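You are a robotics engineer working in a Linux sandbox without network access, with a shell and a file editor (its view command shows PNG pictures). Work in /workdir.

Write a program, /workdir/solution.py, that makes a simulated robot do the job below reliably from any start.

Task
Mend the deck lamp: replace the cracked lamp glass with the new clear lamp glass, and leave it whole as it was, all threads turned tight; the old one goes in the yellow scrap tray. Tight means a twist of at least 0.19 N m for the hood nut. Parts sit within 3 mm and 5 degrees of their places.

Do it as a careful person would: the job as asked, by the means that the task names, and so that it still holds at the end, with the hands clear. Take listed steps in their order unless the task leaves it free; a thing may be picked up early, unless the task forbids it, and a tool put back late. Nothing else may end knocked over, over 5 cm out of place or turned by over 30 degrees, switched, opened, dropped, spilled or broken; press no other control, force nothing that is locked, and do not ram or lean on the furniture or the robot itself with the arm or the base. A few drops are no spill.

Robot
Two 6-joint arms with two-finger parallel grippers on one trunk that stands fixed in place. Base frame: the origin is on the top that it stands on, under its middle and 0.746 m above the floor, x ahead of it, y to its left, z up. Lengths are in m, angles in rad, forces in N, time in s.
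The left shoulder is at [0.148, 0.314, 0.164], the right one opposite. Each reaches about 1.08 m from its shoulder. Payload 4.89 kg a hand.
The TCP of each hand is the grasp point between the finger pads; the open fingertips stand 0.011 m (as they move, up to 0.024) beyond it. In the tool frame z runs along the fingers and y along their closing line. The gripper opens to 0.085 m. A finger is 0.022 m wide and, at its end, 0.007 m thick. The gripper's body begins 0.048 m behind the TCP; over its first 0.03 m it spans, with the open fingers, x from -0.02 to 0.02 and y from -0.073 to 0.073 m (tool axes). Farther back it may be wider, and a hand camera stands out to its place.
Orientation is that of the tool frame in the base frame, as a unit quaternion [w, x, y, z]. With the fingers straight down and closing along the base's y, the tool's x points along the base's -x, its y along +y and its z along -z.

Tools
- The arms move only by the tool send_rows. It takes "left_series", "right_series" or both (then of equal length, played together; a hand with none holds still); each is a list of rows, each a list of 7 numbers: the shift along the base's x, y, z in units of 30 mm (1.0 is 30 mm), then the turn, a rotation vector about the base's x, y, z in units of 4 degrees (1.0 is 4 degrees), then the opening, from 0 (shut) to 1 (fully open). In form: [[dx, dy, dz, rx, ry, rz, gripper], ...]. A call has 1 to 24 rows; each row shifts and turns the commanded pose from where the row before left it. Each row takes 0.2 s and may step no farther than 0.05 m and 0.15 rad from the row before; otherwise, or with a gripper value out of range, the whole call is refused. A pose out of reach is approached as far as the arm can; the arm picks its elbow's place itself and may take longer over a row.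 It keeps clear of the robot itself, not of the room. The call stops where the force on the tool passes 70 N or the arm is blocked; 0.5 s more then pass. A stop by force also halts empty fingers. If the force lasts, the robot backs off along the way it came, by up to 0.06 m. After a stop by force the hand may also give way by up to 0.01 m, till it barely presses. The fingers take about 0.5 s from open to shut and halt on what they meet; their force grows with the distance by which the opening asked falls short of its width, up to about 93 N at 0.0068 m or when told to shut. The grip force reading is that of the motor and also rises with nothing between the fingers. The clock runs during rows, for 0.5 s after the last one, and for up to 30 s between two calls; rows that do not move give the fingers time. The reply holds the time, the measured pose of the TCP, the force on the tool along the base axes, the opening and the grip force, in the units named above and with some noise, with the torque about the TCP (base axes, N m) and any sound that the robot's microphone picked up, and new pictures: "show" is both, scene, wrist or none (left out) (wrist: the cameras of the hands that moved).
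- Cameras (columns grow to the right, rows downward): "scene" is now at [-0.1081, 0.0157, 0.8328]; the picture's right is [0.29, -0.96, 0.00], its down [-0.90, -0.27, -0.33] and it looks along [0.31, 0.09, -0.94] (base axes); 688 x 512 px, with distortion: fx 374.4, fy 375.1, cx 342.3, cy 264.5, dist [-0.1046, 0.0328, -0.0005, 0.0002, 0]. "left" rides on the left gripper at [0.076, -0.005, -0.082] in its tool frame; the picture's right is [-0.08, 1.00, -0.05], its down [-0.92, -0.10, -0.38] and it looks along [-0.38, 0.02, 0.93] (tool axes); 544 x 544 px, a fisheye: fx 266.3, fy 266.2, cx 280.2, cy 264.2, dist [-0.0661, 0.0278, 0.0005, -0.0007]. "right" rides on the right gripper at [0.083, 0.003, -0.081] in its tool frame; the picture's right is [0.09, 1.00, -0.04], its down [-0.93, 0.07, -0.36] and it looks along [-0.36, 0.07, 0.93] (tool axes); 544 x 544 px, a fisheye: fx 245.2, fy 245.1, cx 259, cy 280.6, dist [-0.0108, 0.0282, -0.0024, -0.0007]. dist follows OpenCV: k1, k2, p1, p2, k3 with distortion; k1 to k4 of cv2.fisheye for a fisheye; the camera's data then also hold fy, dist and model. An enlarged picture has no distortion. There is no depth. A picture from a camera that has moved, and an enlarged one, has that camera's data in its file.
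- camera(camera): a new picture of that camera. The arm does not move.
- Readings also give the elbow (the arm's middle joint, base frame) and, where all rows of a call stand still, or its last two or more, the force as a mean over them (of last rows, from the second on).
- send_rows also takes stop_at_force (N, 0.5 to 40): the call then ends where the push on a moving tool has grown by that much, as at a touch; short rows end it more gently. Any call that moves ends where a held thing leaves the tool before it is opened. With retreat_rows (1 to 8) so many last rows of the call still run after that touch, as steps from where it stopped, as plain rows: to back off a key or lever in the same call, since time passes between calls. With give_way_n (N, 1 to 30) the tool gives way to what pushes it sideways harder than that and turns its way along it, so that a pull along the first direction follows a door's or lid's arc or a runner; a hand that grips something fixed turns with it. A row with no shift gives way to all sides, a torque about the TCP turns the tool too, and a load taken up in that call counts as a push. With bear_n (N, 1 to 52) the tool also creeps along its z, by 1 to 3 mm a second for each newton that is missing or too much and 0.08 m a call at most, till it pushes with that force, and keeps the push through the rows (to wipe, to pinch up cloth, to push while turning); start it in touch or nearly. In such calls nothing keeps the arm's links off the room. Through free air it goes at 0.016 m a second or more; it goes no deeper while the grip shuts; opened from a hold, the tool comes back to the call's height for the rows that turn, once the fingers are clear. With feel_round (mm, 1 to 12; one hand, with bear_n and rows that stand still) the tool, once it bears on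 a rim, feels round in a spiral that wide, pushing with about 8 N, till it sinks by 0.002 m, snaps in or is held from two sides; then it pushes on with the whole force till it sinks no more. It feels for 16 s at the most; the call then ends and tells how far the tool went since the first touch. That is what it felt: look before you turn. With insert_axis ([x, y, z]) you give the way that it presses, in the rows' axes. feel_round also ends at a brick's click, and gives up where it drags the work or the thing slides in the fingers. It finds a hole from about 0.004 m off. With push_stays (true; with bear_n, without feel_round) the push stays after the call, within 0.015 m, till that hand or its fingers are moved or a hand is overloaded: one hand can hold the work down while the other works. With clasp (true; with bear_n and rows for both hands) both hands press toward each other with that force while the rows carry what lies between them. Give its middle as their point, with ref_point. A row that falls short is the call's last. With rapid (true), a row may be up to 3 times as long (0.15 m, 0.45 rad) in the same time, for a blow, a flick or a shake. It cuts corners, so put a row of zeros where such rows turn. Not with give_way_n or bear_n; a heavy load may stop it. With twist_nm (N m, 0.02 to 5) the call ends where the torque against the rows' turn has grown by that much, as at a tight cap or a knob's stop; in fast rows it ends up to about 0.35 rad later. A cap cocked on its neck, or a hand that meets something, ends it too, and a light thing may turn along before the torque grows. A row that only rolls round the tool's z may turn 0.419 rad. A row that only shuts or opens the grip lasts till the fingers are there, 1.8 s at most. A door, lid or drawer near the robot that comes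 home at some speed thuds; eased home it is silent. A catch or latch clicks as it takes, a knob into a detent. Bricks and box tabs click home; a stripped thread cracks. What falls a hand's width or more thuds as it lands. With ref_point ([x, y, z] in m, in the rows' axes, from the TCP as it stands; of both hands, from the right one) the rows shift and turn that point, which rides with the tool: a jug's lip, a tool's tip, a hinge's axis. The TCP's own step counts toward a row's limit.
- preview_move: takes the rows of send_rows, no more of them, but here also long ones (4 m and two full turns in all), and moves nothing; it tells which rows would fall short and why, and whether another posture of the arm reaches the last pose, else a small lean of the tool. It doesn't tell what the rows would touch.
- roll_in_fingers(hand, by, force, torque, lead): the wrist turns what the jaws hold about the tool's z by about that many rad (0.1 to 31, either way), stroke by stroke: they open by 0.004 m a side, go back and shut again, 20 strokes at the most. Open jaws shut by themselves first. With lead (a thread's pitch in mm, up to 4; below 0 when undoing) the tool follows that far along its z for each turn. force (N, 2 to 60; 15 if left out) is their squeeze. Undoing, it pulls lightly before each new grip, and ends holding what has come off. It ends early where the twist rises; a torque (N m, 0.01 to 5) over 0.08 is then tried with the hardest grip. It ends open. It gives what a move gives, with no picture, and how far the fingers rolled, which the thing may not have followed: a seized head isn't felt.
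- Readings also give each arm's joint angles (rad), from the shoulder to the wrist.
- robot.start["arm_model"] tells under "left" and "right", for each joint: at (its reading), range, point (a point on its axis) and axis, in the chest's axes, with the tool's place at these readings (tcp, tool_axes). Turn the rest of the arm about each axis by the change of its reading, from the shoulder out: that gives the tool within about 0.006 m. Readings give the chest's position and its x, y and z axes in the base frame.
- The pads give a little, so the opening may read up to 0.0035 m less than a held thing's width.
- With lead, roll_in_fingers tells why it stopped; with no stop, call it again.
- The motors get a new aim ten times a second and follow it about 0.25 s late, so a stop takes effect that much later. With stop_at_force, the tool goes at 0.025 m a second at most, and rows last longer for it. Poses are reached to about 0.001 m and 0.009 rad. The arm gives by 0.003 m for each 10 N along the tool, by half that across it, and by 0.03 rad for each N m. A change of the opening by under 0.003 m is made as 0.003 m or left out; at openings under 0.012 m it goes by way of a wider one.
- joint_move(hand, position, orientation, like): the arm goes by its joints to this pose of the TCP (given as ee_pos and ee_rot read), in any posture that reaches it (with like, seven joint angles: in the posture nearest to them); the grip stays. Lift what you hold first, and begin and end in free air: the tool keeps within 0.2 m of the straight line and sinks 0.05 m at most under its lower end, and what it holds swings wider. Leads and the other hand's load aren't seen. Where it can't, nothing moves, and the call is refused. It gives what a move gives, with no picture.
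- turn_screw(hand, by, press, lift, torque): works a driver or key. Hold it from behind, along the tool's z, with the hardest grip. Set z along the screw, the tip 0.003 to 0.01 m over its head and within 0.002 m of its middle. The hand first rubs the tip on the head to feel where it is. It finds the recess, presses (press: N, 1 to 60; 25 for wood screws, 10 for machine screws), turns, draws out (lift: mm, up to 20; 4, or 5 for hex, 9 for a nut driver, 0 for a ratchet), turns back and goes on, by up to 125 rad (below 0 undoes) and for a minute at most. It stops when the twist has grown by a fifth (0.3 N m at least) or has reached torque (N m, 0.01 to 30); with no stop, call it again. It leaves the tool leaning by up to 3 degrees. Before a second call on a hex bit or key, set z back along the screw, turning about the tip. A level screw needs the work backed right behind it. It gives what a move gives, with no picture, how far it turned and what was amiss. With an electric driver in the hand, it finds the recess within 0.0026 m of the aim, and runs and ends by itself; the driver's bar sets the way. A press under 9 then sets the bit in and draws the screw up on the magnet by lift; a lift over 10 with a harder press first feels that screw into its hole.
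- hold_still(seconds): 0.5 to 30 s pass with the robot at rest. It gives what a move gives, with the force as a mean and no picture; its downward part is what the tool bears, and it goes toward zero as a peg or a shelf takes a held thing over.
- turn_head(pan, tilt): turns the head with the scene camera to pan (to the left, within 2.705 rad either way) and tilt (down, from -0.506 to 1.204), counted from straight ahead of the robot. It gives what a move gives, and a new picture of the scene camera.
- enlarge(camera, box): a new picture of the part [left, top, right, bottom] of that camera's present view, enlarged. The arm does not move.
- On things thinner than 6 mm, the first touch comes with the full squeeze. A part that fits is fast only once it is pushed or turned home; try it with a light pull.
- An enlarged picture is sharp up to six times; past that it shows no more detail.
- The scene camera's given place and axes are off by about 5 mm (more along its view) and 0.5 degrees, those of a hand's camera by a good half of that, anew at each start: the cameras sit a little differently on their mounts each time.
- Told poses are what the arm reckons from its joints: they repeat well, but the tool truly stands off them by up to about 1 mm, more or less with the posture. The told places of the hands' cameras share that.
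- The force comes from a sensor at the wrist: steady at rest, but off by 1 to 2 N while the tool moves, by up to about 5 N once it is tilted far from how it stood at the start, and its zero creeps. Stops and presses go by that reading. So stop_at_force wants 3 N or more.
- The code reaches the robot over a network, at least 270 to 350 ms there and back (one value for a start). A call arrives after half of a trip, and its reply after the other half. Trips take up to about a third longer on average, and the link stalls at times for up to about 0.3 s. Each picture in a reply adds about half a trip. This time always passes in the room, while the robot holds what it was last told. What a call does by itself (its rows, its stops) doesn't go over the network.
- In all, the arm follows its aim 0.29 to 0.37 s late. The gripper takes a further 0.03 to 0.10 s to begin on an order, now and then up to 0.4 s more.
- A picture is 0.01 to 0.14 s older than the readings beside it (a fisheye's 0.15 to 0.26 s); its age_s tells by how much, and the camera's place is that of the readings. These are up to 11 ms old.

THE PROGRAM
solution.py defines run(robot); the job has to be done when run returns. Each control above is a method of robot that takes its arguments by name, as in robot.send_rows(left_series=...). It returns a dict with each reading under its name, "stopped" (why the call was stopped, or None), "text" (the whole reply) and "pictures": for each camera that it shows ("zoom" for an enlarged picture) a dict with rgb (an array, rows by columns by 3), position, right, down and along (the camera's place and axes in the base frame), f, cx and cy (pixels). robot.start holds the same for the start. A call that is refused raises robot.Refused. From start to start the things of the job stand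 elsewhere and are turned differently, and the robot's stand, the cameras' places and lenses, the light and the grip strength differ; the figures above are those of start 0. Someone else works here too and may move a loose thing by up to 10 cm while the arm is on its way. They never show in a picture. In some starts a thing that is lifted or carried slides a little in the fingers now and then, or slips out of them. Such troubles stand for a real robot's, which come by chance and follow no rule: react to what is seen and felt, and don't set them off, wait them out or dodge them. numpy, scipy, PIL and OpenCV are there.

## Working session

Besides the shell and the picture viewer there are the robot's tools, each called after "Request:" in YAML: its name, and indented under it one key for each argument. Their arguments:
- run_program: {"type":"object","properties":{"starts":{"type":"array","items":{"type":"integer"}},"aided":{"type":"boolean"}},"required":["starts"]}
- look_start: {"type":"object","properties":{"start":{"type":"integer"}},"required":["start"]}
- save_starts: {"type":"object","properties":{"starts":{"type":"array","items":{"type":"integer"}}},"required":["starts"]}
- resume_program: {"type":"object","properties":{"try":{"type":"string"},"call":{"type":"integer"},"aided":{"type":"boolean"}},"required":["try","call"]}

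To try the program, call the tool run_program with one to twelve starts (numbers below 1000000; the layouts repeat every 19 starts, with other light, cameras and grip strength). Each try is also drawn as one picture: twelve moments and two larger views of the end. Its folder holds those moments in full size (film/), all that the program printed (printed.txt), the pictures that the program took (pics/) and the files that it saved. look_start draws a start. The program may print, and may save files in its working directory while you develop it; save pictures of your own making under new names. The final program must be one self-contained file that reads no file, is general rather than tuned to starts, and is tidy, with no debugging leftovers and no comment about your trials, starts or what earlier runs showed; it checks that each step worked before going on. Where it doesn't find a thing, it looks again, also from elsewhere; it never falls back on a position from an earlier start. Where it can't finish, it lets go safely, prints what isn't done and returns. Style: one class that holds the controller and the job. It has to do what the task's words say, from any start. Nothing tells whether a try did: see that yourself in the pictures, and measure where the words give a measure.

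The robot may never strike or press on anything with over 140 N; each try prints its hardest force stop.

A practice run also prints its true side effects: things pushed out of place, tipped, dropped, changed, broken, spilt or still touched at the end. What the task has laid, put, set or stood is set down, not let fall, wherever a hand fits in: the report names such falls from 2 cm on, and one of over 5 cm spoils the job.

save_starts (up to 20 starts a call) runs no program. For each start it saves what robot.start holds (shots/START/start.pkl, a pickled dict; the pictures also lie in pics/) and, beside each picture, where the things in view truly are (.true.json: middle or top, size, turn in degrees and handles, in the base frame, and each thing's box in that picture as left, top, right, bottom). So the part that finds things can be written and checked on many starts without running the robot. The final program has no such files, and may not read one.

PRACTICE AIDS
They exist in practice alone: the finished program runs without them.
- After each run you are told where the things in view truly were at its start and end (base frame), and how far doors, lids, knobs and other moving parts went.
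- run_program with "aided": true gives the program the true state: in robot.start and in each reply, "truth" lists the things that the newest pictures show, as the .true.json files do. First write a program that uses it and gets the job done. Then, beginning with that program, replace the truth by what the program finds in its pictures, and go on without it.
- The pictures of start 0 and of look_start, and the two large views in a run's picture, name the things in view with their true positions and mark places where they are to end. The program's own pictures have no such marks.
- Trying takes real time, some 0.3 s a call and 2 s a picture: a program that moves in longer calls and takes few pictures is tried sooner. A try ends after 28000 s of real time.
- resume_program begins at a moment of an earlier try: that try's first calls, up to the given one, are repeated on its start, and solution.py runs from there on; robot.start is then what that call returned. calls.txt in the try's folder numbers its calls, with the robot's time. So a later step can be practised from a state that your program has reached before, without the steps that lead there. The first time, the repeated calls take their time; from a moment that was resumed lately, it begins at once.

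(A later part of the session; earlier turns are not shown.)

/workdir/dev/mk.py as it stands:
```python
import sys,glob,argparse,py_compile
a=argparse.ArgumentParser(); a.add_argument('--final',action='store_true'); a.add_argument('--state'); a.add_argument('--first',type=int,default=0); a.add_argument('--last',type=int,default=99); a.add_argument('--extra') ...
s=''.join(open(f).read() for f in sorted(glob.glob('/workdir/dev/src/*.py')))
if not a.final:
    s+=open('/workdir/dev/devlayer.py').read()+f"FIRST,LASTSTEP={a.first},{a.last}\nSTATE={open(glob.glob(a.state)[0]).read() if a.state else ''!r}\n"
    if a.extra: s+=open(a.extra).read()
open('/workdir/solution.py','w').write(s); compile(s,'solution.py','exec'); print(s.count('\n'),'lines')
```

```bash
cd /workdir/dev; wc -l src/*.py devlayer.py mk.py; cat src/00_head.py src/01_shapes.py src/02_parts.py src/05_init.py
```

```text
   53 src/00_head.py
  131 src/01_shapes.py
   32 src/02_parts.py
   67 src/05_init.py
  224 src/10_arm.py
  192 src/20_eye.py
  370 src/30_hand.py
  150 src/40_job.py
   70 devlayer.py
    7 mk.py
 1296 total
"""Mends the deck lamp: nuts and hood off, cracked glass to the tray, clear glass in, hood and nuts on."""
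from contextlib import suppress
from functools import partial

import cv2
import numpy as np
from scipy import ndimage
from scipy.optimize import least_squares
from scipy.sparse.csgraph import dijkstra
from scipy.spatial.distance import cdist
from scipy.spatial.transform import Rotation

TIGHT = .34          # N m on a nut, well above the 0.19 that is asked for
HOLD_FORCE = 22.0    # N with which the left hand presses the lamp on the table
UP = np.array([0.0, 0.0, 1.0])
DEG = np.pi / 180
SIDE = {"left": -1.0, "right": 1.0}
AXES = ("right", "down", "along")
REST = {"left": np.array([-2.3, .15, .67, 0, np.pi / 2, 0]), "right": np.array([0, .2, .62, 0, np.pi / 2, 0])}
CELL = .004
GRID = np.stack(np.meshgrid(np.arange(-.2, .8, CELL), np.arange(-.8, .8, CELL), 0, indexing="ij"), -1)[:, :, 0]
MAST = np.vstack([np.c_[np.linspace([-.015, 0, .1], [-.155, 0, .8], 28), np.full(28, .027)],
                  np.c_[np.linspace([-.12, 0, .085], [.04, 0, .085], 6), np.full(6, .038)],
                  [[-.13, 0, .87, .09]]])


def unit(v):
    return v / np.linalg.norm(v, axis=-1, keepdims=True)


def dot(a, b):
    return (a * b).sum(-1)


def level(angle):
    """The level unit vector at this angle from the base's x."""
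    return np.stack([np.cos(angle), np.sin(angle), np.zeros_like(angle)], -1)


def spin(vector):
    return Rotation.from_rotvec(vector).as_matrix()


def down(yaw, lean=0.0):
    """Tool axes with the fingers down, turned by yaw and leaning about the closing line."""
    return spin(yaw * UP) @ np.diag([-1.0, 1.0, -1.0]) @ spin([0, lean, 0])


def tips(width):
    """How far the fingertips stand beyond the TCP at this opening."""
    return np.sqrt(.0575 ** 2 - (width / 2 - .0055) ** 2) - .033


def circle(r, z, count=40):
    """Outline points of a level circle, in mm: x, y, z, radius, angle, share of the near side, slope, facing."""
    return [(0, 0, z, r, a, 0, 0, 1) for a in np.linspace(0, 2 * np.pi, count, endpoint=False)]


def front(r, z, count=16, far=0):
    """The half of a level circle that is turned to the camera, or away from it."""
    return [(0, 0, z, r, np.pi * far, share, 0, 1) for share in np.linspace(-.9, .9, count)]


def flanks(r, low, high, count=6):
    """The two sides of an upright cylinder, as the camera sees them."""
    return [(0, 0, z, r, 0, side, np.pi / 2, 1) for z in np.linspace(low, high, count) for side in (-1, 1)]


def edge(a, b, count=8):
    dx, dy, dz = np.subtract(b, a)
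    direction = (np.arctan2(dy, dx) - np.pi / 2, 0, np.arctan2(dz, np.hypot(dx, dy)))
    return [(*point, 0, *direction, 0) for point in np.linspace(a, b, count)]


def moved(shape, x=0.0, y=0.0, z=0.0):
    return [(q[0] + x, q[1] + y, q[2] + z, *q[3:]) for q in shape]


def project(picture, points):
    c = (points - picture["position"]) @ np.array([picture["right"], picture["down"], picture["along"]]).T
    off = np.hypot(c[..., 0], c[..., 1]) + 1e-9
    k = picture.get("dist") or [0] * 5
    if picture.get("model") == "fisheye":
        t = np.arctan2(off, c[..., 2])
    else:
        t, k = np.minimum(off / np.maximum(c[..., 2], 1e-3), 20), [k[0], k[1], k[4], 0]
    gain = t * np.polyval([*k[::-1], 1], t * t) / off
    return np.stack([picture["f"] * c[..., 0] * gain + picture["cx"],
                     picture.get("fy", picture["f"]) * c[..., 1] * gain + picture["cy"]], -1)


def sample(image, pixels):
    return cv2.remap(image, pixels.astype(np.float32), None, cv2.INTER_LINEAR)


def edges(picture):
    """Thin edges, each as the cosine and sine of twice its direction."""
    if "edges" not in picture:
        smooth = cv2.GaussianBlur(picture["rgb"].astype(np.float32), (0, 0), .7 if "model" in picture else 1.4)
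        dx, dy = cv2.Scharr(smooth, -1, 1, 0), cv2.Scharr(smooth, -1, 0, 1)
        tensor = ((dx + 1j * dy) ** 2).sum(-1)
        slope = np.sqrt(tensor)
        noise = max(np.median(np.abs(slope)), 12.0)
        thin = cv2.Canny(slope.real.astype(np.int16), slope.imag.astype(np.int16), 2 * noise, 3.5 * noise, L2gradient=True)
        field = (thin > 0) * tensor / (np.abs(tensor) + (3 * noise) ** 2)
        picture["edges"] = np.dstack([field.real, field.imag]).astype(np.float32)
    return picture["edges"]


def frame(pose):
    """The axes of a pose (x, y, z, yaw, tilt about x, tilt about y, size)."""
    return Rotation.from_euler("ZXY", pose[..., 3:6]).as_matrix()


def outline(shape, poses, eye):
    """Points and tangents of a shape at these poses, seen from an eye."""
    x, y, z, r, angle, share, slope, facing = np.array(shape).T
    axes = frame(poses)
    size = poses[:, 6:] / 1000
    seen = np.einsum("ni,nij->nj", eye - poses[:, :3], axes) / size
    dx, dy = seen[:, :1] - x, seen[:, 1:2] - y
    angle = angle + facing * np.arctan2(dy, dx) + share * np.arccos(np.minimum(r / np.hypot(dx, dy), .7))
    cos, sin = np.cos(angle), np.sin(angle)
    points = np.stack([x + r * cos, y + r * sin, z + 0 * cos], -1) * size[..., None]
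    tangents = np.stack([-sin * np.cos(slope), cos * np.cos(slope), np.sin(slope) + 0 * cos], -1)
    return poses[:, None, :3] + points @ axes.transpose(0, 2, 1), tangents @ axes.transpose(0, 2, 1)


def support(picture, shape, poses, blur):
    """For each pose, the share of the shape's outline that lies on edges of the picture."""
    field, shares = cv2.GaussianBlur(edges(picture), (0, 0), blur) * (2.4 * blur), []
    for some in np.array_split(poses, len(poses) // 500 + 1):
        points, tangents = outline(shape, some, picture["position"])
        pixels = project(picture, points)
        u, v = np.moveaxis(unit(project(picture, points + 2e-4 * tangents) - pixels + 1e-9), -1, 0)
        cos, sin = np.moveaxis(sample(field, pixels), -1, 0)
        shares.append(np.clip(cos * (v * v - u * u) - 2 * sin * u * v, -.3, 1.1).mean(1))
    return np.concatenate(shares)


def match(picture, shape, guess, span, random, count=3000):
    """The pose within a span of the guess at which the shape fits the picture best, and how well it fits."""
    guess, span = np.asarray(guess, float), np.asarray(span, float)
    pixels = project(picture, outline(shape, guess + np.eye(8, 7, -1) * 1e-3, picture["position"])[0])
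    per_pixel = 1e-3 / (np.linalg.norm(pixels[1:] - pixels[0], axis=-1).mean(1) + 1e-6)
    blur = 1.5
    while np.prod(np.maximum(span / per_pixel / blur, 1)) > count:
        blur *= 1.1
    poses = np.vstack([guess, guess + random.uniform(-1, 1, (count, 7)) * span])
    while True:
        score = support(picture, shape, poses, max(blur, 1.3))
        poses = poses[np.argsort(-score)]
        if blur < .3:
            return poses[:5].mean(0), score.max()
        if blur > 1.3:
            cells = np.floor(poses[:, :4] / per_pixel[:4] / blur / 2)
            poses = poses[np.sort(np.unique(cells, axis=0, return_index=True)[1])[:50]]
        else:
            poses = poses[:16]
        steps = random.normal(size=(12 * len(poses), 7)) * np.minimum(.8 * blur * per_pixel, span / 2)
        poses = np.clip(np.vstack([poses, np.repeat(poses, 12, 0) + steps]), guess - span, guess + span)
        blur *= .78


def coloured(picture, z, hue, spread, saturation):
    """The cells of GRID, at a height, that show a colour once the picture is balanced on the green top."""
    points = GRID + z * UP
    pixels = project(picture, points)
    pixels[unit(points - picture["position"]) @ picture["along"] < .55] = -9
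    rgb = sample(cv2.GaussianBlur(picture["rgb"].astype(np.float32), (0, 0), .8), pixels)
    lit = rgb[(rgb.min(-1) > 35) & (np.linalg.norm(GRID - [.25, 0, 0], axis=-1) < .45)]
    greenness = lit[:, 1] / lit[:, [0, 2]].max(1)
    top = np.median(lit[greenness >= np.percentile(greenness, 70)], axis=0)
    h, s, v = np.moveaxis(cv2.cvtColor(rgb / top * np.float32([.4, .49, .38]), cv2.COLOR_RGB2HSV), -1, 0)
    return (np.abs((h - hue + 180) % 360 - 180) < spread) & (s > saturation) & (v > .1)


def blobs(mask):
    """The connected patches of a mask as points of GRID, the largest first."""
    labels = ndimage.label(mask)[0]
    sizes = np.bincount(labels.ravel())[1:]
    return [GRID[labels == i + 1] for i in np.argsort(-sizes)[:12]]


# Outlines and measures of the things in mm, at size 1. Nuts, posts and glasses count from their top,
# the hood from the top of its arms, the lamp and the leaflet from the table.
POST_Y, POST_Z, PITCH = 62.5, 157.0, .001
NUT = circle(13.2, 0) + front(14, -.85, 20) + front(14, -14.5) + circle(4.15, 0, 16) + front(3.63, -.52, 8, far=1)
POST = circle(2.16, 0, 20) + front(3.25, -1.8, 8, far=1) + flanks(3.25, -12, -3)
COLLAR = circle(8, -21.2, 24) + front(8, -27, 8)
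GLASS = circle(30.2, 0) + circle(26.9, 0) + flanks(30.2, -80, -10, 8) + front(30.2, -86)
HOOD = circle(42, 0, 36) + circle(11.8, 50.6, 20) + front(19.4, 43.3, 10)
TANK = front(81, 5) + circle(81, 32) + moved(circle(9.45, 54.6, 16), x=57.5)
OPEN_LAMP = TANK + circle(35.5, 59.5) + circle(32.4, 59.5, 20)
LEAFLET = edge((-92, -200, 0), (-92, 200, 0), 30) + edge((48, -200, 253), (48, 200, 253), 20)
for end in (-1, 1):
    HOOD += moved(circle(4.35, 0, 10), y=POST_Y * end) + edge((-12, 75.4 * end, 0), (12, 75.4 * end, 0))
    HOOD += edge((13.8, 45 * end, 0), (13.8, 74 * end, 0)) + edge((-13.8, 45 * end, 0), (-13.8, 74 * end, 0))
    LEAFLET += edge((-92, 200 * end, 0), (48, 200 * end, 253), 25)
    OPEN_LAMP += moved((POST + COLLAR)[::2], y=POST_Y * end, z=POST_Z)
HOODED_LAMP = TANK + moved(HOOD, z=143)
WHOLE_LAMP = HOODED_LAMP + moved(circle(13.6, 158, 24), y=POST_Y) + moved(circle(13.6, 158, 24), y=-POST_Y)

# seat: height on the lamp; foot: height on the table; width and depth: where the fingertips take it;
# free: the lift that frees it from the lamp; pillars (y, radius, top) and balls (y, z, radius): its bulk.
KINDS = {
    "nut": dict(shape=NUT, seat=158, foot=15, top=0, width=28, depth=-11.5, free=16,
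                pillars=[(0, 15, 0)], balls=[(0, -7, 15)]),
    "hood": dict(shape=HOOD, seat=143, foot=14, top=51, width=39, depth=24, free=23,
                 pillars=[(0, 42, 11), (0, 20, 51), (-60, 20, 0), (60, 20, 0)],
                 balls=[(0, 22, 42), (-60, 6, 20), (60, 6, 20)]),
    "glass": dict(shape=GLASS, seat=136, foot=86, top=0, width=60.4, depth=-28, free=14,
                  pillars=[(0, 31, 0)], balls=[(0, -22, 34), (0, -43, 34), (0, -62, 34)])}
NUTS = ("right nut", "left nut")


class LampJob:
    def __init__(self, robot):
        self.robot, self.now = robot, robot.start
        self.random = np.random.default_rng(0)
        self.width = {hand: self.now[hand + "_gripper_width"] for hand in SIDE}
        self.squeeze = {hand: 0.0 for hand in SIDE}
        self.load = {hand: [] for hand in SIDE}
        self.first_pose = self.pose()
        self.lenses = dict(robot.start["pictures"])
        self.mount = {"scene": np.zeros(6), "right": np.zeros(6)}
        self.table, self.size = 0.0, 1.0
        self.leaflet = np.array([[-1, 0, 0, -2.0]])
        self.walls = np.array([[-1, 0, 0, -2.0]])
        self.posts = None           # the tips of the lamp's right and left post
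        self.tray = None            # the tray's outline
        self.bare = None            # the cells of GRID that show the table
        self.fitted = {*NUTS, "hood", "cracked glass"}
        self.loose = {}             # poses of the parts that are not on the lamp
        self.held = None            # the part in the right hand: name, place and axes in the tool frame
        self.unloaded = None        # the left hand's force reading from before it pressed on the lamp

    # ---------------------------------------------------------------- what is where

    def measure(self, name, key):
        return np.array(KINDS[name.split()[-1]][key]) * self.size / 1000

    @staticmethod
    def shape(name):
        return KINDS[name.split()[-1]]["shape"]

    def lamp(self):
        dx, dy, _ = self.posts[1] - self.posts[0]
        return np.array([*self.posts.mean(0)[:2], self.table, np.arctan2(-dx, dy), 0, 0, self.size])

    def set_lamp(self, pose):
        self.posts = pose[:3] + np.array([(0, -POST_Y, POST_Z), (0, POST_Y, POST_Z)]) @ frame(pose).T * pose[6] / 1000

    def seat(self, name):
        """The pose of a part when it is home on the lamp."""
        pose = self.lamp()
        pose[2] += self.measure(name, "seat")
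        if name in NUTS:
            pose[:2] = self.posts[NUTS.index(name), :2]
        return pose

    def place(self, name):
        return self.seat(name) if name in self.fitted else self.loose[name]

    def pillars(self, name, pose):
        return [(*(pose[:3] + y * level(pose[3] + np.pi / 2))[:2], r, pose[2] + top)
                for y, r, top in self.measure(name, "pillars")]

    def things(self):
        """What stands on the table, as upright pillars (x, y, radius, top)."""
        things, s = {"mast": [(0, 0, .055, .03)]}, self.size
        if self.posts is not None:
            lamp = self.lamp()
            things["tank"] = [(*lamp[:2], .081 * s, self.table + .047 * s)]
            things["fittings"] = [(*(lamp[:3] + .0575 * s * level(lamp[3]))[:2], .01, self.table + .055 * s),
                                  (*lamp[:2], .018, self.table + .09 * s)]
            things["posts"] = [(x, y, .008, z) for x, y, z in self.posts]
            things.update({name: self.pillars(name, self.place(name)) for name in (*sorted(self.fitted), *self.loose)})
        if self.tray is not None:
            centre, radius = cv2.minEnclosingCircle(self.tray)
            things["tray"] = [(*centre, radius, self.table + .033)]
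        return things
```

```bash
cd /workdir/dev; cat src/10_arm.py src/20_eye.py
```

```text
    # ---------------------------------------------------------------- arm geometry

    @staticmethod
    def posture(hand, p, R):
        """Tool poses as (heading, wrist reach, wrist height, wrist pitch, wrist bend, roll)."""
        side, z = SIDE[hand], R[..., 2]
        w = p - .242 * z - [.06, -.42 * side, .164]
        with np.errstate(invalid="ignore"):
            heading = np.arctan2(w[..., 1], w[..., 0]) - side * np.arcsin(.134 / np.hypot(w[..., 0], w[..., 1]))
        u, n = level(heading), side * level(heading + np.pi / 2)
        pitch = np.arctan2(-dot(z, u), -z[..., 2])
        a = np.cos(pitch)[..., None] * u - np.sin(pitch)[..., None] * UP
        w = w - .1 * a
        roll = side * np.arctan2(dot(R[..., 0], np.cross(a, z)), -dot(R[..., 0], a))
        return np.stack([heading, dot(w, u), w[..., 2], pitch, np.arccos(np.clip(dot(z, n), -1, 1)), roll], -1)

    @staticmethod
    def links(hand, postures):
        """The tool's pose, whether the joints allow it, and the arm's links as rods."""
        side = SIDE[hand]
        heading, reach, height, pitch, bend, roll = (postures[..., i, None] for i in range(6))
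        u, n = level(heading[..., 0]), side * level(heading[..., 0] + np.pi / 2)
        with np.errstate(invalid="ignore"):
            fold = np.arccos((reach ** 2 + height ** 2 - .425 ** 2 - .392 ** 2) / (2 * .425 * .392))
        lean = np.arctan2(reach, height) - np.arctan2(.392 * np.sin(fold), .425 + .392 * np.cos(fold))
        shoulder = np.array([.06, -.42 * side, .164]) + 0 * u
        elbow = shoulder + .007 * n + .425 * (np.sin(lean) * u + np.cos(lean) * UP)
        wrist = shoulder + .007 * n + reach * u + height * UP
        a = np.cos(pitch) * u - np.sin(pitch) * UP
        flange = wrist + .127 * n + .1 * a
        z = np.cos(bend) * n - np.sin(bend) * (np.sin(pitch) * u + np.cos(pitch) * UP)
        x = np.sin(side * roll) * np.cross(a, z) - np.cos(roll) * a
        joints = np.concatenate([heading, lean, fold, lean + fold - pitch, bend, roll], -1)
        allowed = ((joints > [-2.9, -1.6, .3, -1.1, .4, -3.0]) & (joints < [2.9, 1.9, 2.76, 4.7, 2.72, 3.0])).all(-1)
        allowed &= np.hypot(reach, np.maximum(height + .08, 0))[..., 0] > .167
        rods = [(shoulder - .1 * UP, shoulder + .02 * UP, .065, 3), (shoulder + .05 * n, shoulder + .158 * n, .06, 3),
                (shoulder + .138 * n, elbow + .131 * n, .053, 10), (elbow + .013 * n, elbow + .133 * n, .058, 3),
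                (elbow, wrist, .043, 10), (wrist - .02 * n, wrist + .12 * n, .042, 4),
                (flange - .11 * a, flange - .04 * a, .042, 2), (flange - .02 * z, flange + .135 * z, .042, 5)]
        return flange + .242 * z, np.stack([x, np.cross(z, x), z], -1), allowed, rods

    def balls(self, hand, postures, width=None, load=None):
        """The arm, the hand and its load as balls: centres, radii and whether the joints allow it."""
        p, R, allowed, rods = self.links(hand, postures)
        half = (self.width[hand] if width is None else width) / 2
        end = tips(2 * half)
        tool = [(0, 0, -.07, .032), (.081, 0, -.104, .03), (.05, 0, -.12, .025), (-.045, 0, -.09, .02), (-.045, 0, -.12, .02)]
        for y, z, r in ((.05, -.072, .024), (half / 2 + .035, -.048, .021), (half + .015, -.026, .018),
                        (half + .003, end - .027, .013), (half + .001, end - .009, .012)):
            tool += [(0, y, z, r), (0, -y, z, r)]
        tool = np.array(tool + list(self.load[hand] if load is None else load))
        centres = [np.linspace(a, b, count, axis=-2) for a, b, _, count in rods]
        centres.append(p[..., None, :] + np.einsum("...ij,kj->...ki", R, tool[:, :3]))
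        radii = [np.full(count, r) for _, _, r, count in rods] + [tool[:, 3]]
        return np.concatenate(centres, -2), np.concatenate(radii), allowed

    def gaps(self, hand, postures, width=None, load=None, skip=(), other=None):
        """Distances [posture, ball, obstacle]; the obstacles end with the pillars of the known things."""
        centres, radii, allowed = self.balls(hand, postures, width, load)
        flat = centres.reshape(-1, 3)
        if other is None:
            mate = "left" if hand == "right" else "right"
            other = np.column_stack(self.balls(mate, self.stance(mate))[:2])
        own = np.ones(centres.shape[:2])
        for first, near in ((29, slice(0, 16)), (40, slice(0, 30))):
            apart = np.linalg.norm(centres[:, first:, None] - centres[:, None, near], axis=-1) - radii[near]
            own[:, first:] = apart.min(-1)
        pillars = np.array([q for name, group in self.things().items() if name not in skip for q in group])
        beside, above = cdist(flat[:, :2], pillars[:, :2]) - pillars[:, 2], flat[:, 2:] - pillars[:, 3]
        found = np.column_stack([
            own.ravel(), (cdist(flat, other[:, :3]) - other[:, 3]).min(1), (cdist(flat, MAST[:, :3]) - MAST[:, 3]).min(1),
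            (flat @ self.leaflet[:, :3].T - self.leaflet[:, 3]).max(1), flat @ self.walls[:, :3].T - self.walls[:, 3],
            flat[:, 2] - self.table,
            np.hypot(np.maximum(beside, 0), np.maximum(above, 0)) + np.minimum(np.maximum(beside, above), 0)])
        found = found.reshape(*centres.shape[:2], -1) - radii[:, None]
        found[:, :3] = 1
        found[~allowed] = -1
        return found

    def room(self, hand, poses, **options):
        """The least clearance at each of these tool poses, with the table left out."""
        postures = self.posture(hand, np.array([p for p, _ in poses]), np.array([R for _, R in poses]))
        found = self.gaps(hand, postures, **options)
        found[:, 51:, 4 + len(self.walls)] = 1
        return found.min((1, 2))

    def between(self, hand, a, b, step):
        """Postures from a to b, such that nothing on the arm moves much more than a step at a time."""
        centres = self.balls(hand, np.linspace(a, b, 6))[0]
        longest = 5 * np.nan_to_num(np.linalg.norm(np.diff(centres, axis=0), axis=-1)).max()
        return np.linspace(a, b, int(longest / step) + 2)

    def route(self, hand, goal, margin=.018):
        """A short and low chain of postures to the goal that keeps clear of everything, or None."""
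        ends = np.array([self.stance(hand), goal])
        at_ends = self.gaps(hand, ends)
        if at_ends[1].min() < -.02:
            return None
        need = np.minimum(at_ends.min(0), margin) - .003
        upright = np.abs(ends[:, 3:5] - [0, np.pi / 2]).max() < .4
        scatter = np.array([.25, .08, .08, 0, 0, .3] if upright else [.35, .08, .1, .4, .3, .4])
        nodes = np.vstack([ends + [0, 0, rise, 0, 0, 0] for rise in (0, .02, .04, .07, .1, .14, .19, .25)])
        for count in (40, 120, 240):
            extra = ends[0] + self.random.uniform(-.1, 1.1, (count, 1)) * (ends[1] - ends[0])
            extra += self.random.normal(size=(count, 6)) * scatter + [0, 0, .05, 0, 0, 0]
            nodes = np.vstack([nodes, extra])
            nodes = nodes[(self.gaps(hand, nodes) >= need).all((1, 2))]
            p = self.links(hand, nodes)[0]
            cost = cdist(p, p) + .08 * cdist(nodes[:, [0, 3, 4, 5]], nodes[:, [0, 3, 4, 5]]) + .04
            if self.load[hand]:
                cost *= 1 + 4 * (p[:, None, 2] + p[None, :, 2])
            clear = set()
            for _ in range(400):
                before = dijkstra(cost, indices=1, return_predecessors=True)[1]
                if before[0] < 0:
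                    break
                chain = [0]
                while chain[-1] != 1:
                    chain.append(before[chain[-1]])
                for i, j in zip(chain, chain[1:]):
                    if (i, j) not in clear and (self.gaps(hand, self.between(hand, nodes[i], nodes[j], .018)) < need).any():
                        cost[i, j] = cost[j, i] = 0
                        break
                    clear.add((i, j))
                else:
                    return nodes[chain]
        return None

    # ---------------------------------------------------------------- motion

    def call(self, name, **arguments):
        reply = getattr(self.robot, name)(**arguments)
        if "right_ee_pos" in reply:
            self.now = reply
        return reply

    def pose(self, hand="right"):
        w, x, y, z = self.now[hand + "_ee_rot"]
        return np.array(self.now[hand + "_ee_pos"]), Rotation.from_quat([x, y, z, w]).as_matrix()

    def stance(self, hand):
        return self.posture(hand, *self.pose(hand))

    def force(self, hand="right"):
        return np.array(self.now.get(hand + "_mean force", self.now[hand + "_force"]))

    def row(self, hand="right", shift=(0, 0, 0), turn=(0, 0, 0), width=None):
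        """One row, from a shift in m, a turn in rad and the opening in m that is to be kept from then on."""
        if width is not None:
            self.width[hand] = float(np.clip(width, 0, .085))
        asked = self.width[hand] - self.squeeze[hand]
        return [*(float(v) / .03 for v in shift), *(float(v) / DEG / 4 for v in turn), float(np.clip(asked / .085, 0, 1))]

    def send(self, hand, rows, **options):
        """Plays rows; returns why they were stopped, or None."""
        for i in range(0, len(rows), 24):
            stopped = self.call("send_rows", **{hand + "_series": rows[i:i + 24]}, show="none", **options)["stopped"]
            if stopped:
                return stopped
        return None

    def shift(self, hand, by, turn=(0, 0, 0), step=.025, rest=0, **options):
        """A straight move by a shift and a turn."""
        by, turn = np.asarray(by, float), np.asarray(turn, float)
        count = int(max(np.linalg.norm(by) / step, np.linalg.norm(turn) / .12)) + 1
        return self.send(hand, [self.row(hand, by / count, turn / count)] * count + [self.row(hand)] * rest, **options)

    def line(self, hand, p, R=None, **options):
        """A straight move to a pose."""
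        here, axes = self.pose(hand)
        turn = np.zeros(3) if R is None else Rotation.from_matrix(R @ axes.T).as_rotvec()
        return self.shift(hand, p - here, turn, **options)

    def rows_along(self, hand, chain):
        rows = []
        for a, b in zip(chain, chain[1:]):
            postures = self.between(hand, a, b, .03 if self.load[hand] else .045)
            postures = np.linspace(a, b, max(len(postures), int(np.abs(b - a)[[0, 3, 4, 5]].max() / .12) + 2))
            p, R = self.links(hand, postures)[:2]
            turns = Rotation.from_matrix(R[1:] @ R[:-1].transpose(0, 2, 1)).as_rotvec()
            for by, turn in zip(np.diff(p, axis=0), turns):
                parts = int(max(np.linalg.norm(by) / .049, np.linalg.norm(turn) / .148)) + 1
                rows += [self.row(hand, by / parts, turn / parts)] * parts
            rows.append(self.row(hand))
        return rows[:-1]

    def travel(self, hand, p, R, needed=True):
        """Goes to a pose by a clear route; returns whether it got there with what it held."""
        for _ in range(3):
            goal = self.posture(hand, p, R)
            chain = self.route(hand, goal)
            if chain is None:
                chain = self.route(hand, goal, .008)
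            if chain is None:
                break
            stopped = self.send(hand, self.rows_along(hand, chain))
            if self.load[hand] and not self.holding():
                return False
            here, axes = self.pose(hand)
            if not stopped and np.linalg.norm(here - p) < .004 and np.abs(axes - R).max() < .03:
                return True
        if needed:
            raise RuntimeError(f"there is no clear way for the {hand} arm")
        return False

    def rest(self, hand):
        """Takes an arm up and out of the scene camera's way; returns whether it still holds what it held."""
        return np.abs(self.stance(hand) - REST[hand]).max() < .03 or self.travel(hand, *self.links(hand, REST[hand])[:2])

    def settle(self, p, R, hand="right"):
        """Takes out what is left of the error at a pose in free air."""
        for _ in range(3):
            here, axes = self.pose(hand)
            if np.linalg.norm(here - p) < .0002 and np.abs(axes - R).max() < .003:
                break
            self.line(hand, p, R)

    def open(self, width, hand="right"):
        self.squeeze[hand], self.load[hand] = 0.0, []
        self.send(hand, [self.row(hand, width=width)])

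    def holding(self):
        return abs(self.now["right_gripper_width"] - self.width["right"]) < .006 and self.now["right_grasp_force"] > 5


    # ---------------------------------------------------------------- seeing

    def corrected(self, picture, camera):
        """The picture with what is known of the error in its camera's mounting taken out."""
        axes = np.array([picture[key] for key in AXES])
        return dict(picture, position=picture["position"] + self.mount[camera][:3] @ axes,
                    **dict(zip(AXES, spin(self.mount[camera][3:]) @ axes)))

    def picture(self, camera):
        return self.corrected(self.call("camera", camera=camera)["pictures"][camera], camera)

    def lens(self, camera):
        """The data of a camera where it is now."""
        lens = self.corrected(self.lenses[camera], camera)
        if camera == "right":
            (p, R), (first_p, first_R) = self.pose(), self.first_pose
            lens["position"] = p + R @ first_R.T @ (lens["position"] - first_p)
            lens.update({key: R @ first_R.T @ lens[key] for key in AXES})
        return lens

    def find(self, shape, guess, span, camera="right", least=.42, count=3000, hidden=()):
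        """Enlarges the view around a guess; returns the shape's pose there, or None."""
        lens, span = self.lens(camera), np.pad(span, (0, 7 - len(span)))
        corners = guess + span * [(x, y, z, 0, 0, 0, 1) for x in (-1, 1) for y in (-1, 1) for z in (-1, 1)]
        whole = np.array(lens["rgb"].shape[1::-1])
        pixels = np.clip(project(lens, outline(shape, corners, lens["position"])[0]).reshape(-1, 2), 0, whole)
        half = np.clip(np.ptp(pixels, axis=0).max() / 2 + 3, whole[1] / 12, whole[1] / 3)
        middle = np.clip((pixels.min(0) + pixels.max(0)) / 2, half, whole - half)
        box = [int(v) for v in (*(middle - half), *(middle + half))]
        picture = self.corrected(self.call("enlarge", camera=camera, box=box)["pictures"]["zoom"], camera)
        for name in hidden:
            covered = project(picture, outline(self.shape(name), self.place(name)[None], picture["position"])[0][0])
            cv2.fillConvexPoly(edges(picture), cv2.convexHull(covered.astype(np.int32)), 0)
        pose, fit = match(picture, shape, guess, span, self.random, count)
        return pose if fit >= least else None

    def lamp_shape(self):
        return WHOLE_LAMP if self.fitted >= set(NUTS) else HOODED_LAMP if "hood" in self.fitted else OPEN_LAMP

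    def spot_lamp(self):
        """Finds the lamp among the red things that the scene camera shows; returns its rough pose."""
        for pan in (None, 0.0, .6, -.6):
            if pan is not None:
                self.lenses["scene"] = self.call("turn_head", pan=pan, tilt=1.2)["pictures"]["scene"]
            red = ndimage.binary_closing(coloured(self.picture("scene"), self.table + .05, 4, 20, .5), iterations=2)
            for patch in blobs(red)[:3]:
                guess = np.array([*patch.mean(0)[:2], self.table, 0, 0, 0, .94])
                pose = self.find(self.lamp_shape(), guess, [.025, .025, 0, np.pi / 2, 0, 0, .12], "scene", .35, 30000)
                if pose is not None:
                    return pose
        raise RuntimeError("the lamp is not to be seen")

    def spot_leaflet(self, picture):
        """Fences off the leaflet and all that lies behind it."""
        pose, fit = match(picture, LEAFLET, [.45, 0, self.table, 0, 0, 0, 1.05], [.2, .4, 0, .6, 0, 0, .13], self.random, 60000)
        if fit < .4:
            self.leaflet = np.array([[0, 0, 1, .3], [-1, 0, 0, -self.lamp()[0] - .16], [0, -1, 0, .25]])
            return
        normals = unit(np.array([(0, 1, 0), (0, -1, 0), (-253, 0, 140), (1, 0, 0), (0, 0, 1.0)]))
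        offsets = dot(normals, np.array([(0, 200, 0), (0, -200, 0), (-92, 0, 0), (92, 0, 0), (0, 0, 253)]))
        normals = normals @ frame(pose).T
        self.leaflet = np.column_stack([normals, normals @ pose[:3] + offsets * pose[6] / 1000 + .005])
        self.walls = np.array([[-1, 0, 0, -pose[0] - .11]])

    def spot_tray(self, picture):
        """Takes the tray's outline from a picture; returns whether it shows the tray."""
        yellow = ndimage.binary_opening(coloured(picture, self.table + .025, 44, 14, .42), iterations=3)
        for patch in blobs(yellow):
            hull = cv2.convexHull(patch[:, :2].astype(np.float32))
            sides = cv2.minAreaRect(hull * 1000)[1]
            if min(sides) > 80 and max(sides) < 240:
                self.tray = hull
                return True
        return False

    def scan(self, name, around, reach, camera="scene"):
        """Looks for a part that stands on the table within reach of a point; returns whether it is there."""
        guess = np.array([*around[:2], self.table + self.measure(name, "foot"), around[3], 0, 0, self.size])
        twins = [other for other in (*self.fitted, *self.loose) if other != name and self.shape(other) is self.shape(name)]
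        turn = np.pi / 2 if name == "hood" else 0
        rough = self.find(self.shape(name), guess, [reach, reach, 0, turn], camera, .2, 30000, twins)
        pose = None if rough is None else self.find(self.shape(name), rough, [.01, .01, 0, turn / 10], camera)
        if pose is not None:
            self.loose[name] = pose
        return pose is not None

    def search(self, name, around):
        """Looks for a part with the arms out of the way, then with the hand's camera from several sides."""
        self.fitted.discard(name)
        self.loose.pop(name, None)
        self.rest("right")
        if self.scan(name, around, .13):
            return
        self.let_lamp_go()
        for dx, dy in ((0, .15), (.15, .3), (.15, 0), (0, -.15), (.2, -.3), (0, 0)):
            if self.scan(name, around + [dx, dy, 0, 0, 0, 0, 0], .15):
                return
        for dx, dy, yaw in ((0, .1, 90), (-.05, 0, 170), (.1, 0, 20), (0, .25, 90)):
            view = np.array([around[0] + dx, around[1] + dy, .25]), down(yaw * DEG)
            if self.room("right", [view])[0] > .015:
                self.travel("right", *view)
                if self.scan(name, [*self.lens("right")["position"], around[3]], .15, "right"):
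                    return
        raise RuntimeError(f"the {name} is not to be seen")

    def sight_lamp(self, ends=()):
        """Takes the lamp's place, and that of these bare posts, from the hand's camera; returns whether it is there."""
        pose = self.find(self.lamp_shape(), self.lamp(), [.012, .012, 0, .15], least=.3)
        if pose is None:
            return False
        self.set_lamp(pose)
        for end in ends:
            tip = self.find(POST, np.array([*self.posts[end], *pose[3:]]), [.004, .004], least=.5)
            if tip is not None:
                self.posts[end] = tip[:3]
        return True

    def sight_lamp_again(self):
        """Finds a lamp that is no longer where it was."""
        self.rest("right")
        self.let_lamp_go()
        self.set_lamp(np.array([*self.spot_lamp()[:6], self.size]))

    def sight_held(self):
        """Sees how the held part sits in the fingers; returns whether it is still there."""
        name, offset, axes = self.held
        p, R = self.pose()
        guess = np.array([*(p + R @ offset), *Rotation.from_matrix(R @ axes).as_euler("ZXY"), self.size])
        for wide in (1, 3.5):
            span = np.array([.003, .003, .004, .03 * (name == "hood"), .03, .06]) * wide
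            pose = self.find(self.shape(name), guess, span, count=int(3000 * wide ** 2))
            if pose is not None:
                self.held = name, R.T @ (pose[:3] - p), R.T @ frame(pose)
                return True
        return False

    # ---------------------------------------------------------------- calibration

    def view_nuts(self):
        """Looks at the nuts from several sides: (end, camera's place, camera's axes, nut in the camera's frame at size 1)."""
        sights, span = [], [.02, .02, .02]
        for along, rise, yaw, ends in ((0, .075, 90, [0]), (0, .035, 48, [0]), (0, .035, 132, [0]), (0, .03, 90, [0]),
                                       (.5, .075, 90, [0, 1]), (.5, .075, 170, [0, 1])):
            view = self.posts[0] + along * (self.posts[1] - self.posts[0]) + rise * UP, down(self.lamp()[3] + yaw * DEG)
            if sights and self.room("right", [view], skip=("posts", *self.fitted))[0] < .015:
                continue
            self.travel("right", *view)
            for end in ends:
                pose = self.find(NUT, self.seat(NUTS[end]), span, least=.5, count=6000)
                if pose is None:
                    continue
                lens = self.lens("right")
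                axes = np.array([lens[key] for key in AXES])
                if not sights:
                    error, span = pose[:3] - self.seat(NUTS[end])[:3], [.012, .012, .008]
                    self.posts, self.table = self.posts + error, self.table + error[2]
                sights.append((end, lens["position"], axes, axes @ (pose[:3] - lens["position"]) / self.size))
            if not sights:
                break
        return sights

    def calibrate(self):
        """Finds the hand camera's true mounting, the lamp's size and the posts' places; returns whether all agrees."""
        sights = self.view_nuts()
        if len(sights) < 5 or len({sight[0] for sight in sights}) < 2:
            return False
        ends, eyes, axes, seen = (np.array(column) for column in zip(*sights))

        def errors(x):
            tops = np.column_stack([x[6:10].reshape(2, 2), [x[10], x[10]]])
            miss = np.einsum("nij,nj->ni", axes, tops[ends] - eyes) - x[:3] - x[11] * seen @ spin(x[3:6])
            miss -= .7 * unit(seen) * dot(miss, unit(seen))[:, None]
            apart = np.linalg.norm(tops[1] - tops[0]) - 2 * POST_Y * x[11] / 1000
            return np.r_[miss.ravel(), apart, x[:3] @ axes[0] @ UP, .02 * x[3:6]] * 1000

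        fit = least_squares(errors, np.r_[np.zeros(6), self.posts[:, :2].ravel(), self.posts[0, 2], self.size],
                            loss="soft_l1", f_scale=.2)
        if np.abs(fit.fun).max() > 1.5:
            return False
        self.size, top = fit.x[11], fit.x[10]
        self.table = top - self.measure("nut", "seat")
        self.posts = np.column_stack([fit.x[6:10].reshape(2, 2), np.full(2, self.table + POST_Z * self.size / 1000)])
        self.open(.014)
        self.travel("right", self.seat(NUTS[0])[:3] + (tips(.014) + .012) * UP, down(self.lamp()[3] + np.pi / 2))
        touched = self.shift("right", -.024 * UP, step=.0012, stop_at_force=3)
        error = (self.pose()[0][2] - tips(.014) - top) * UP
        self.shift("right", .02 * UP)
        if touched:
            self.mount["right"] += fit.x[:6] + np.r_[axes[0] @ error, 0, 0, 0]
            self.posts, self.table = self.posts + error, self.table + error[2]
        return bool(touched)
```

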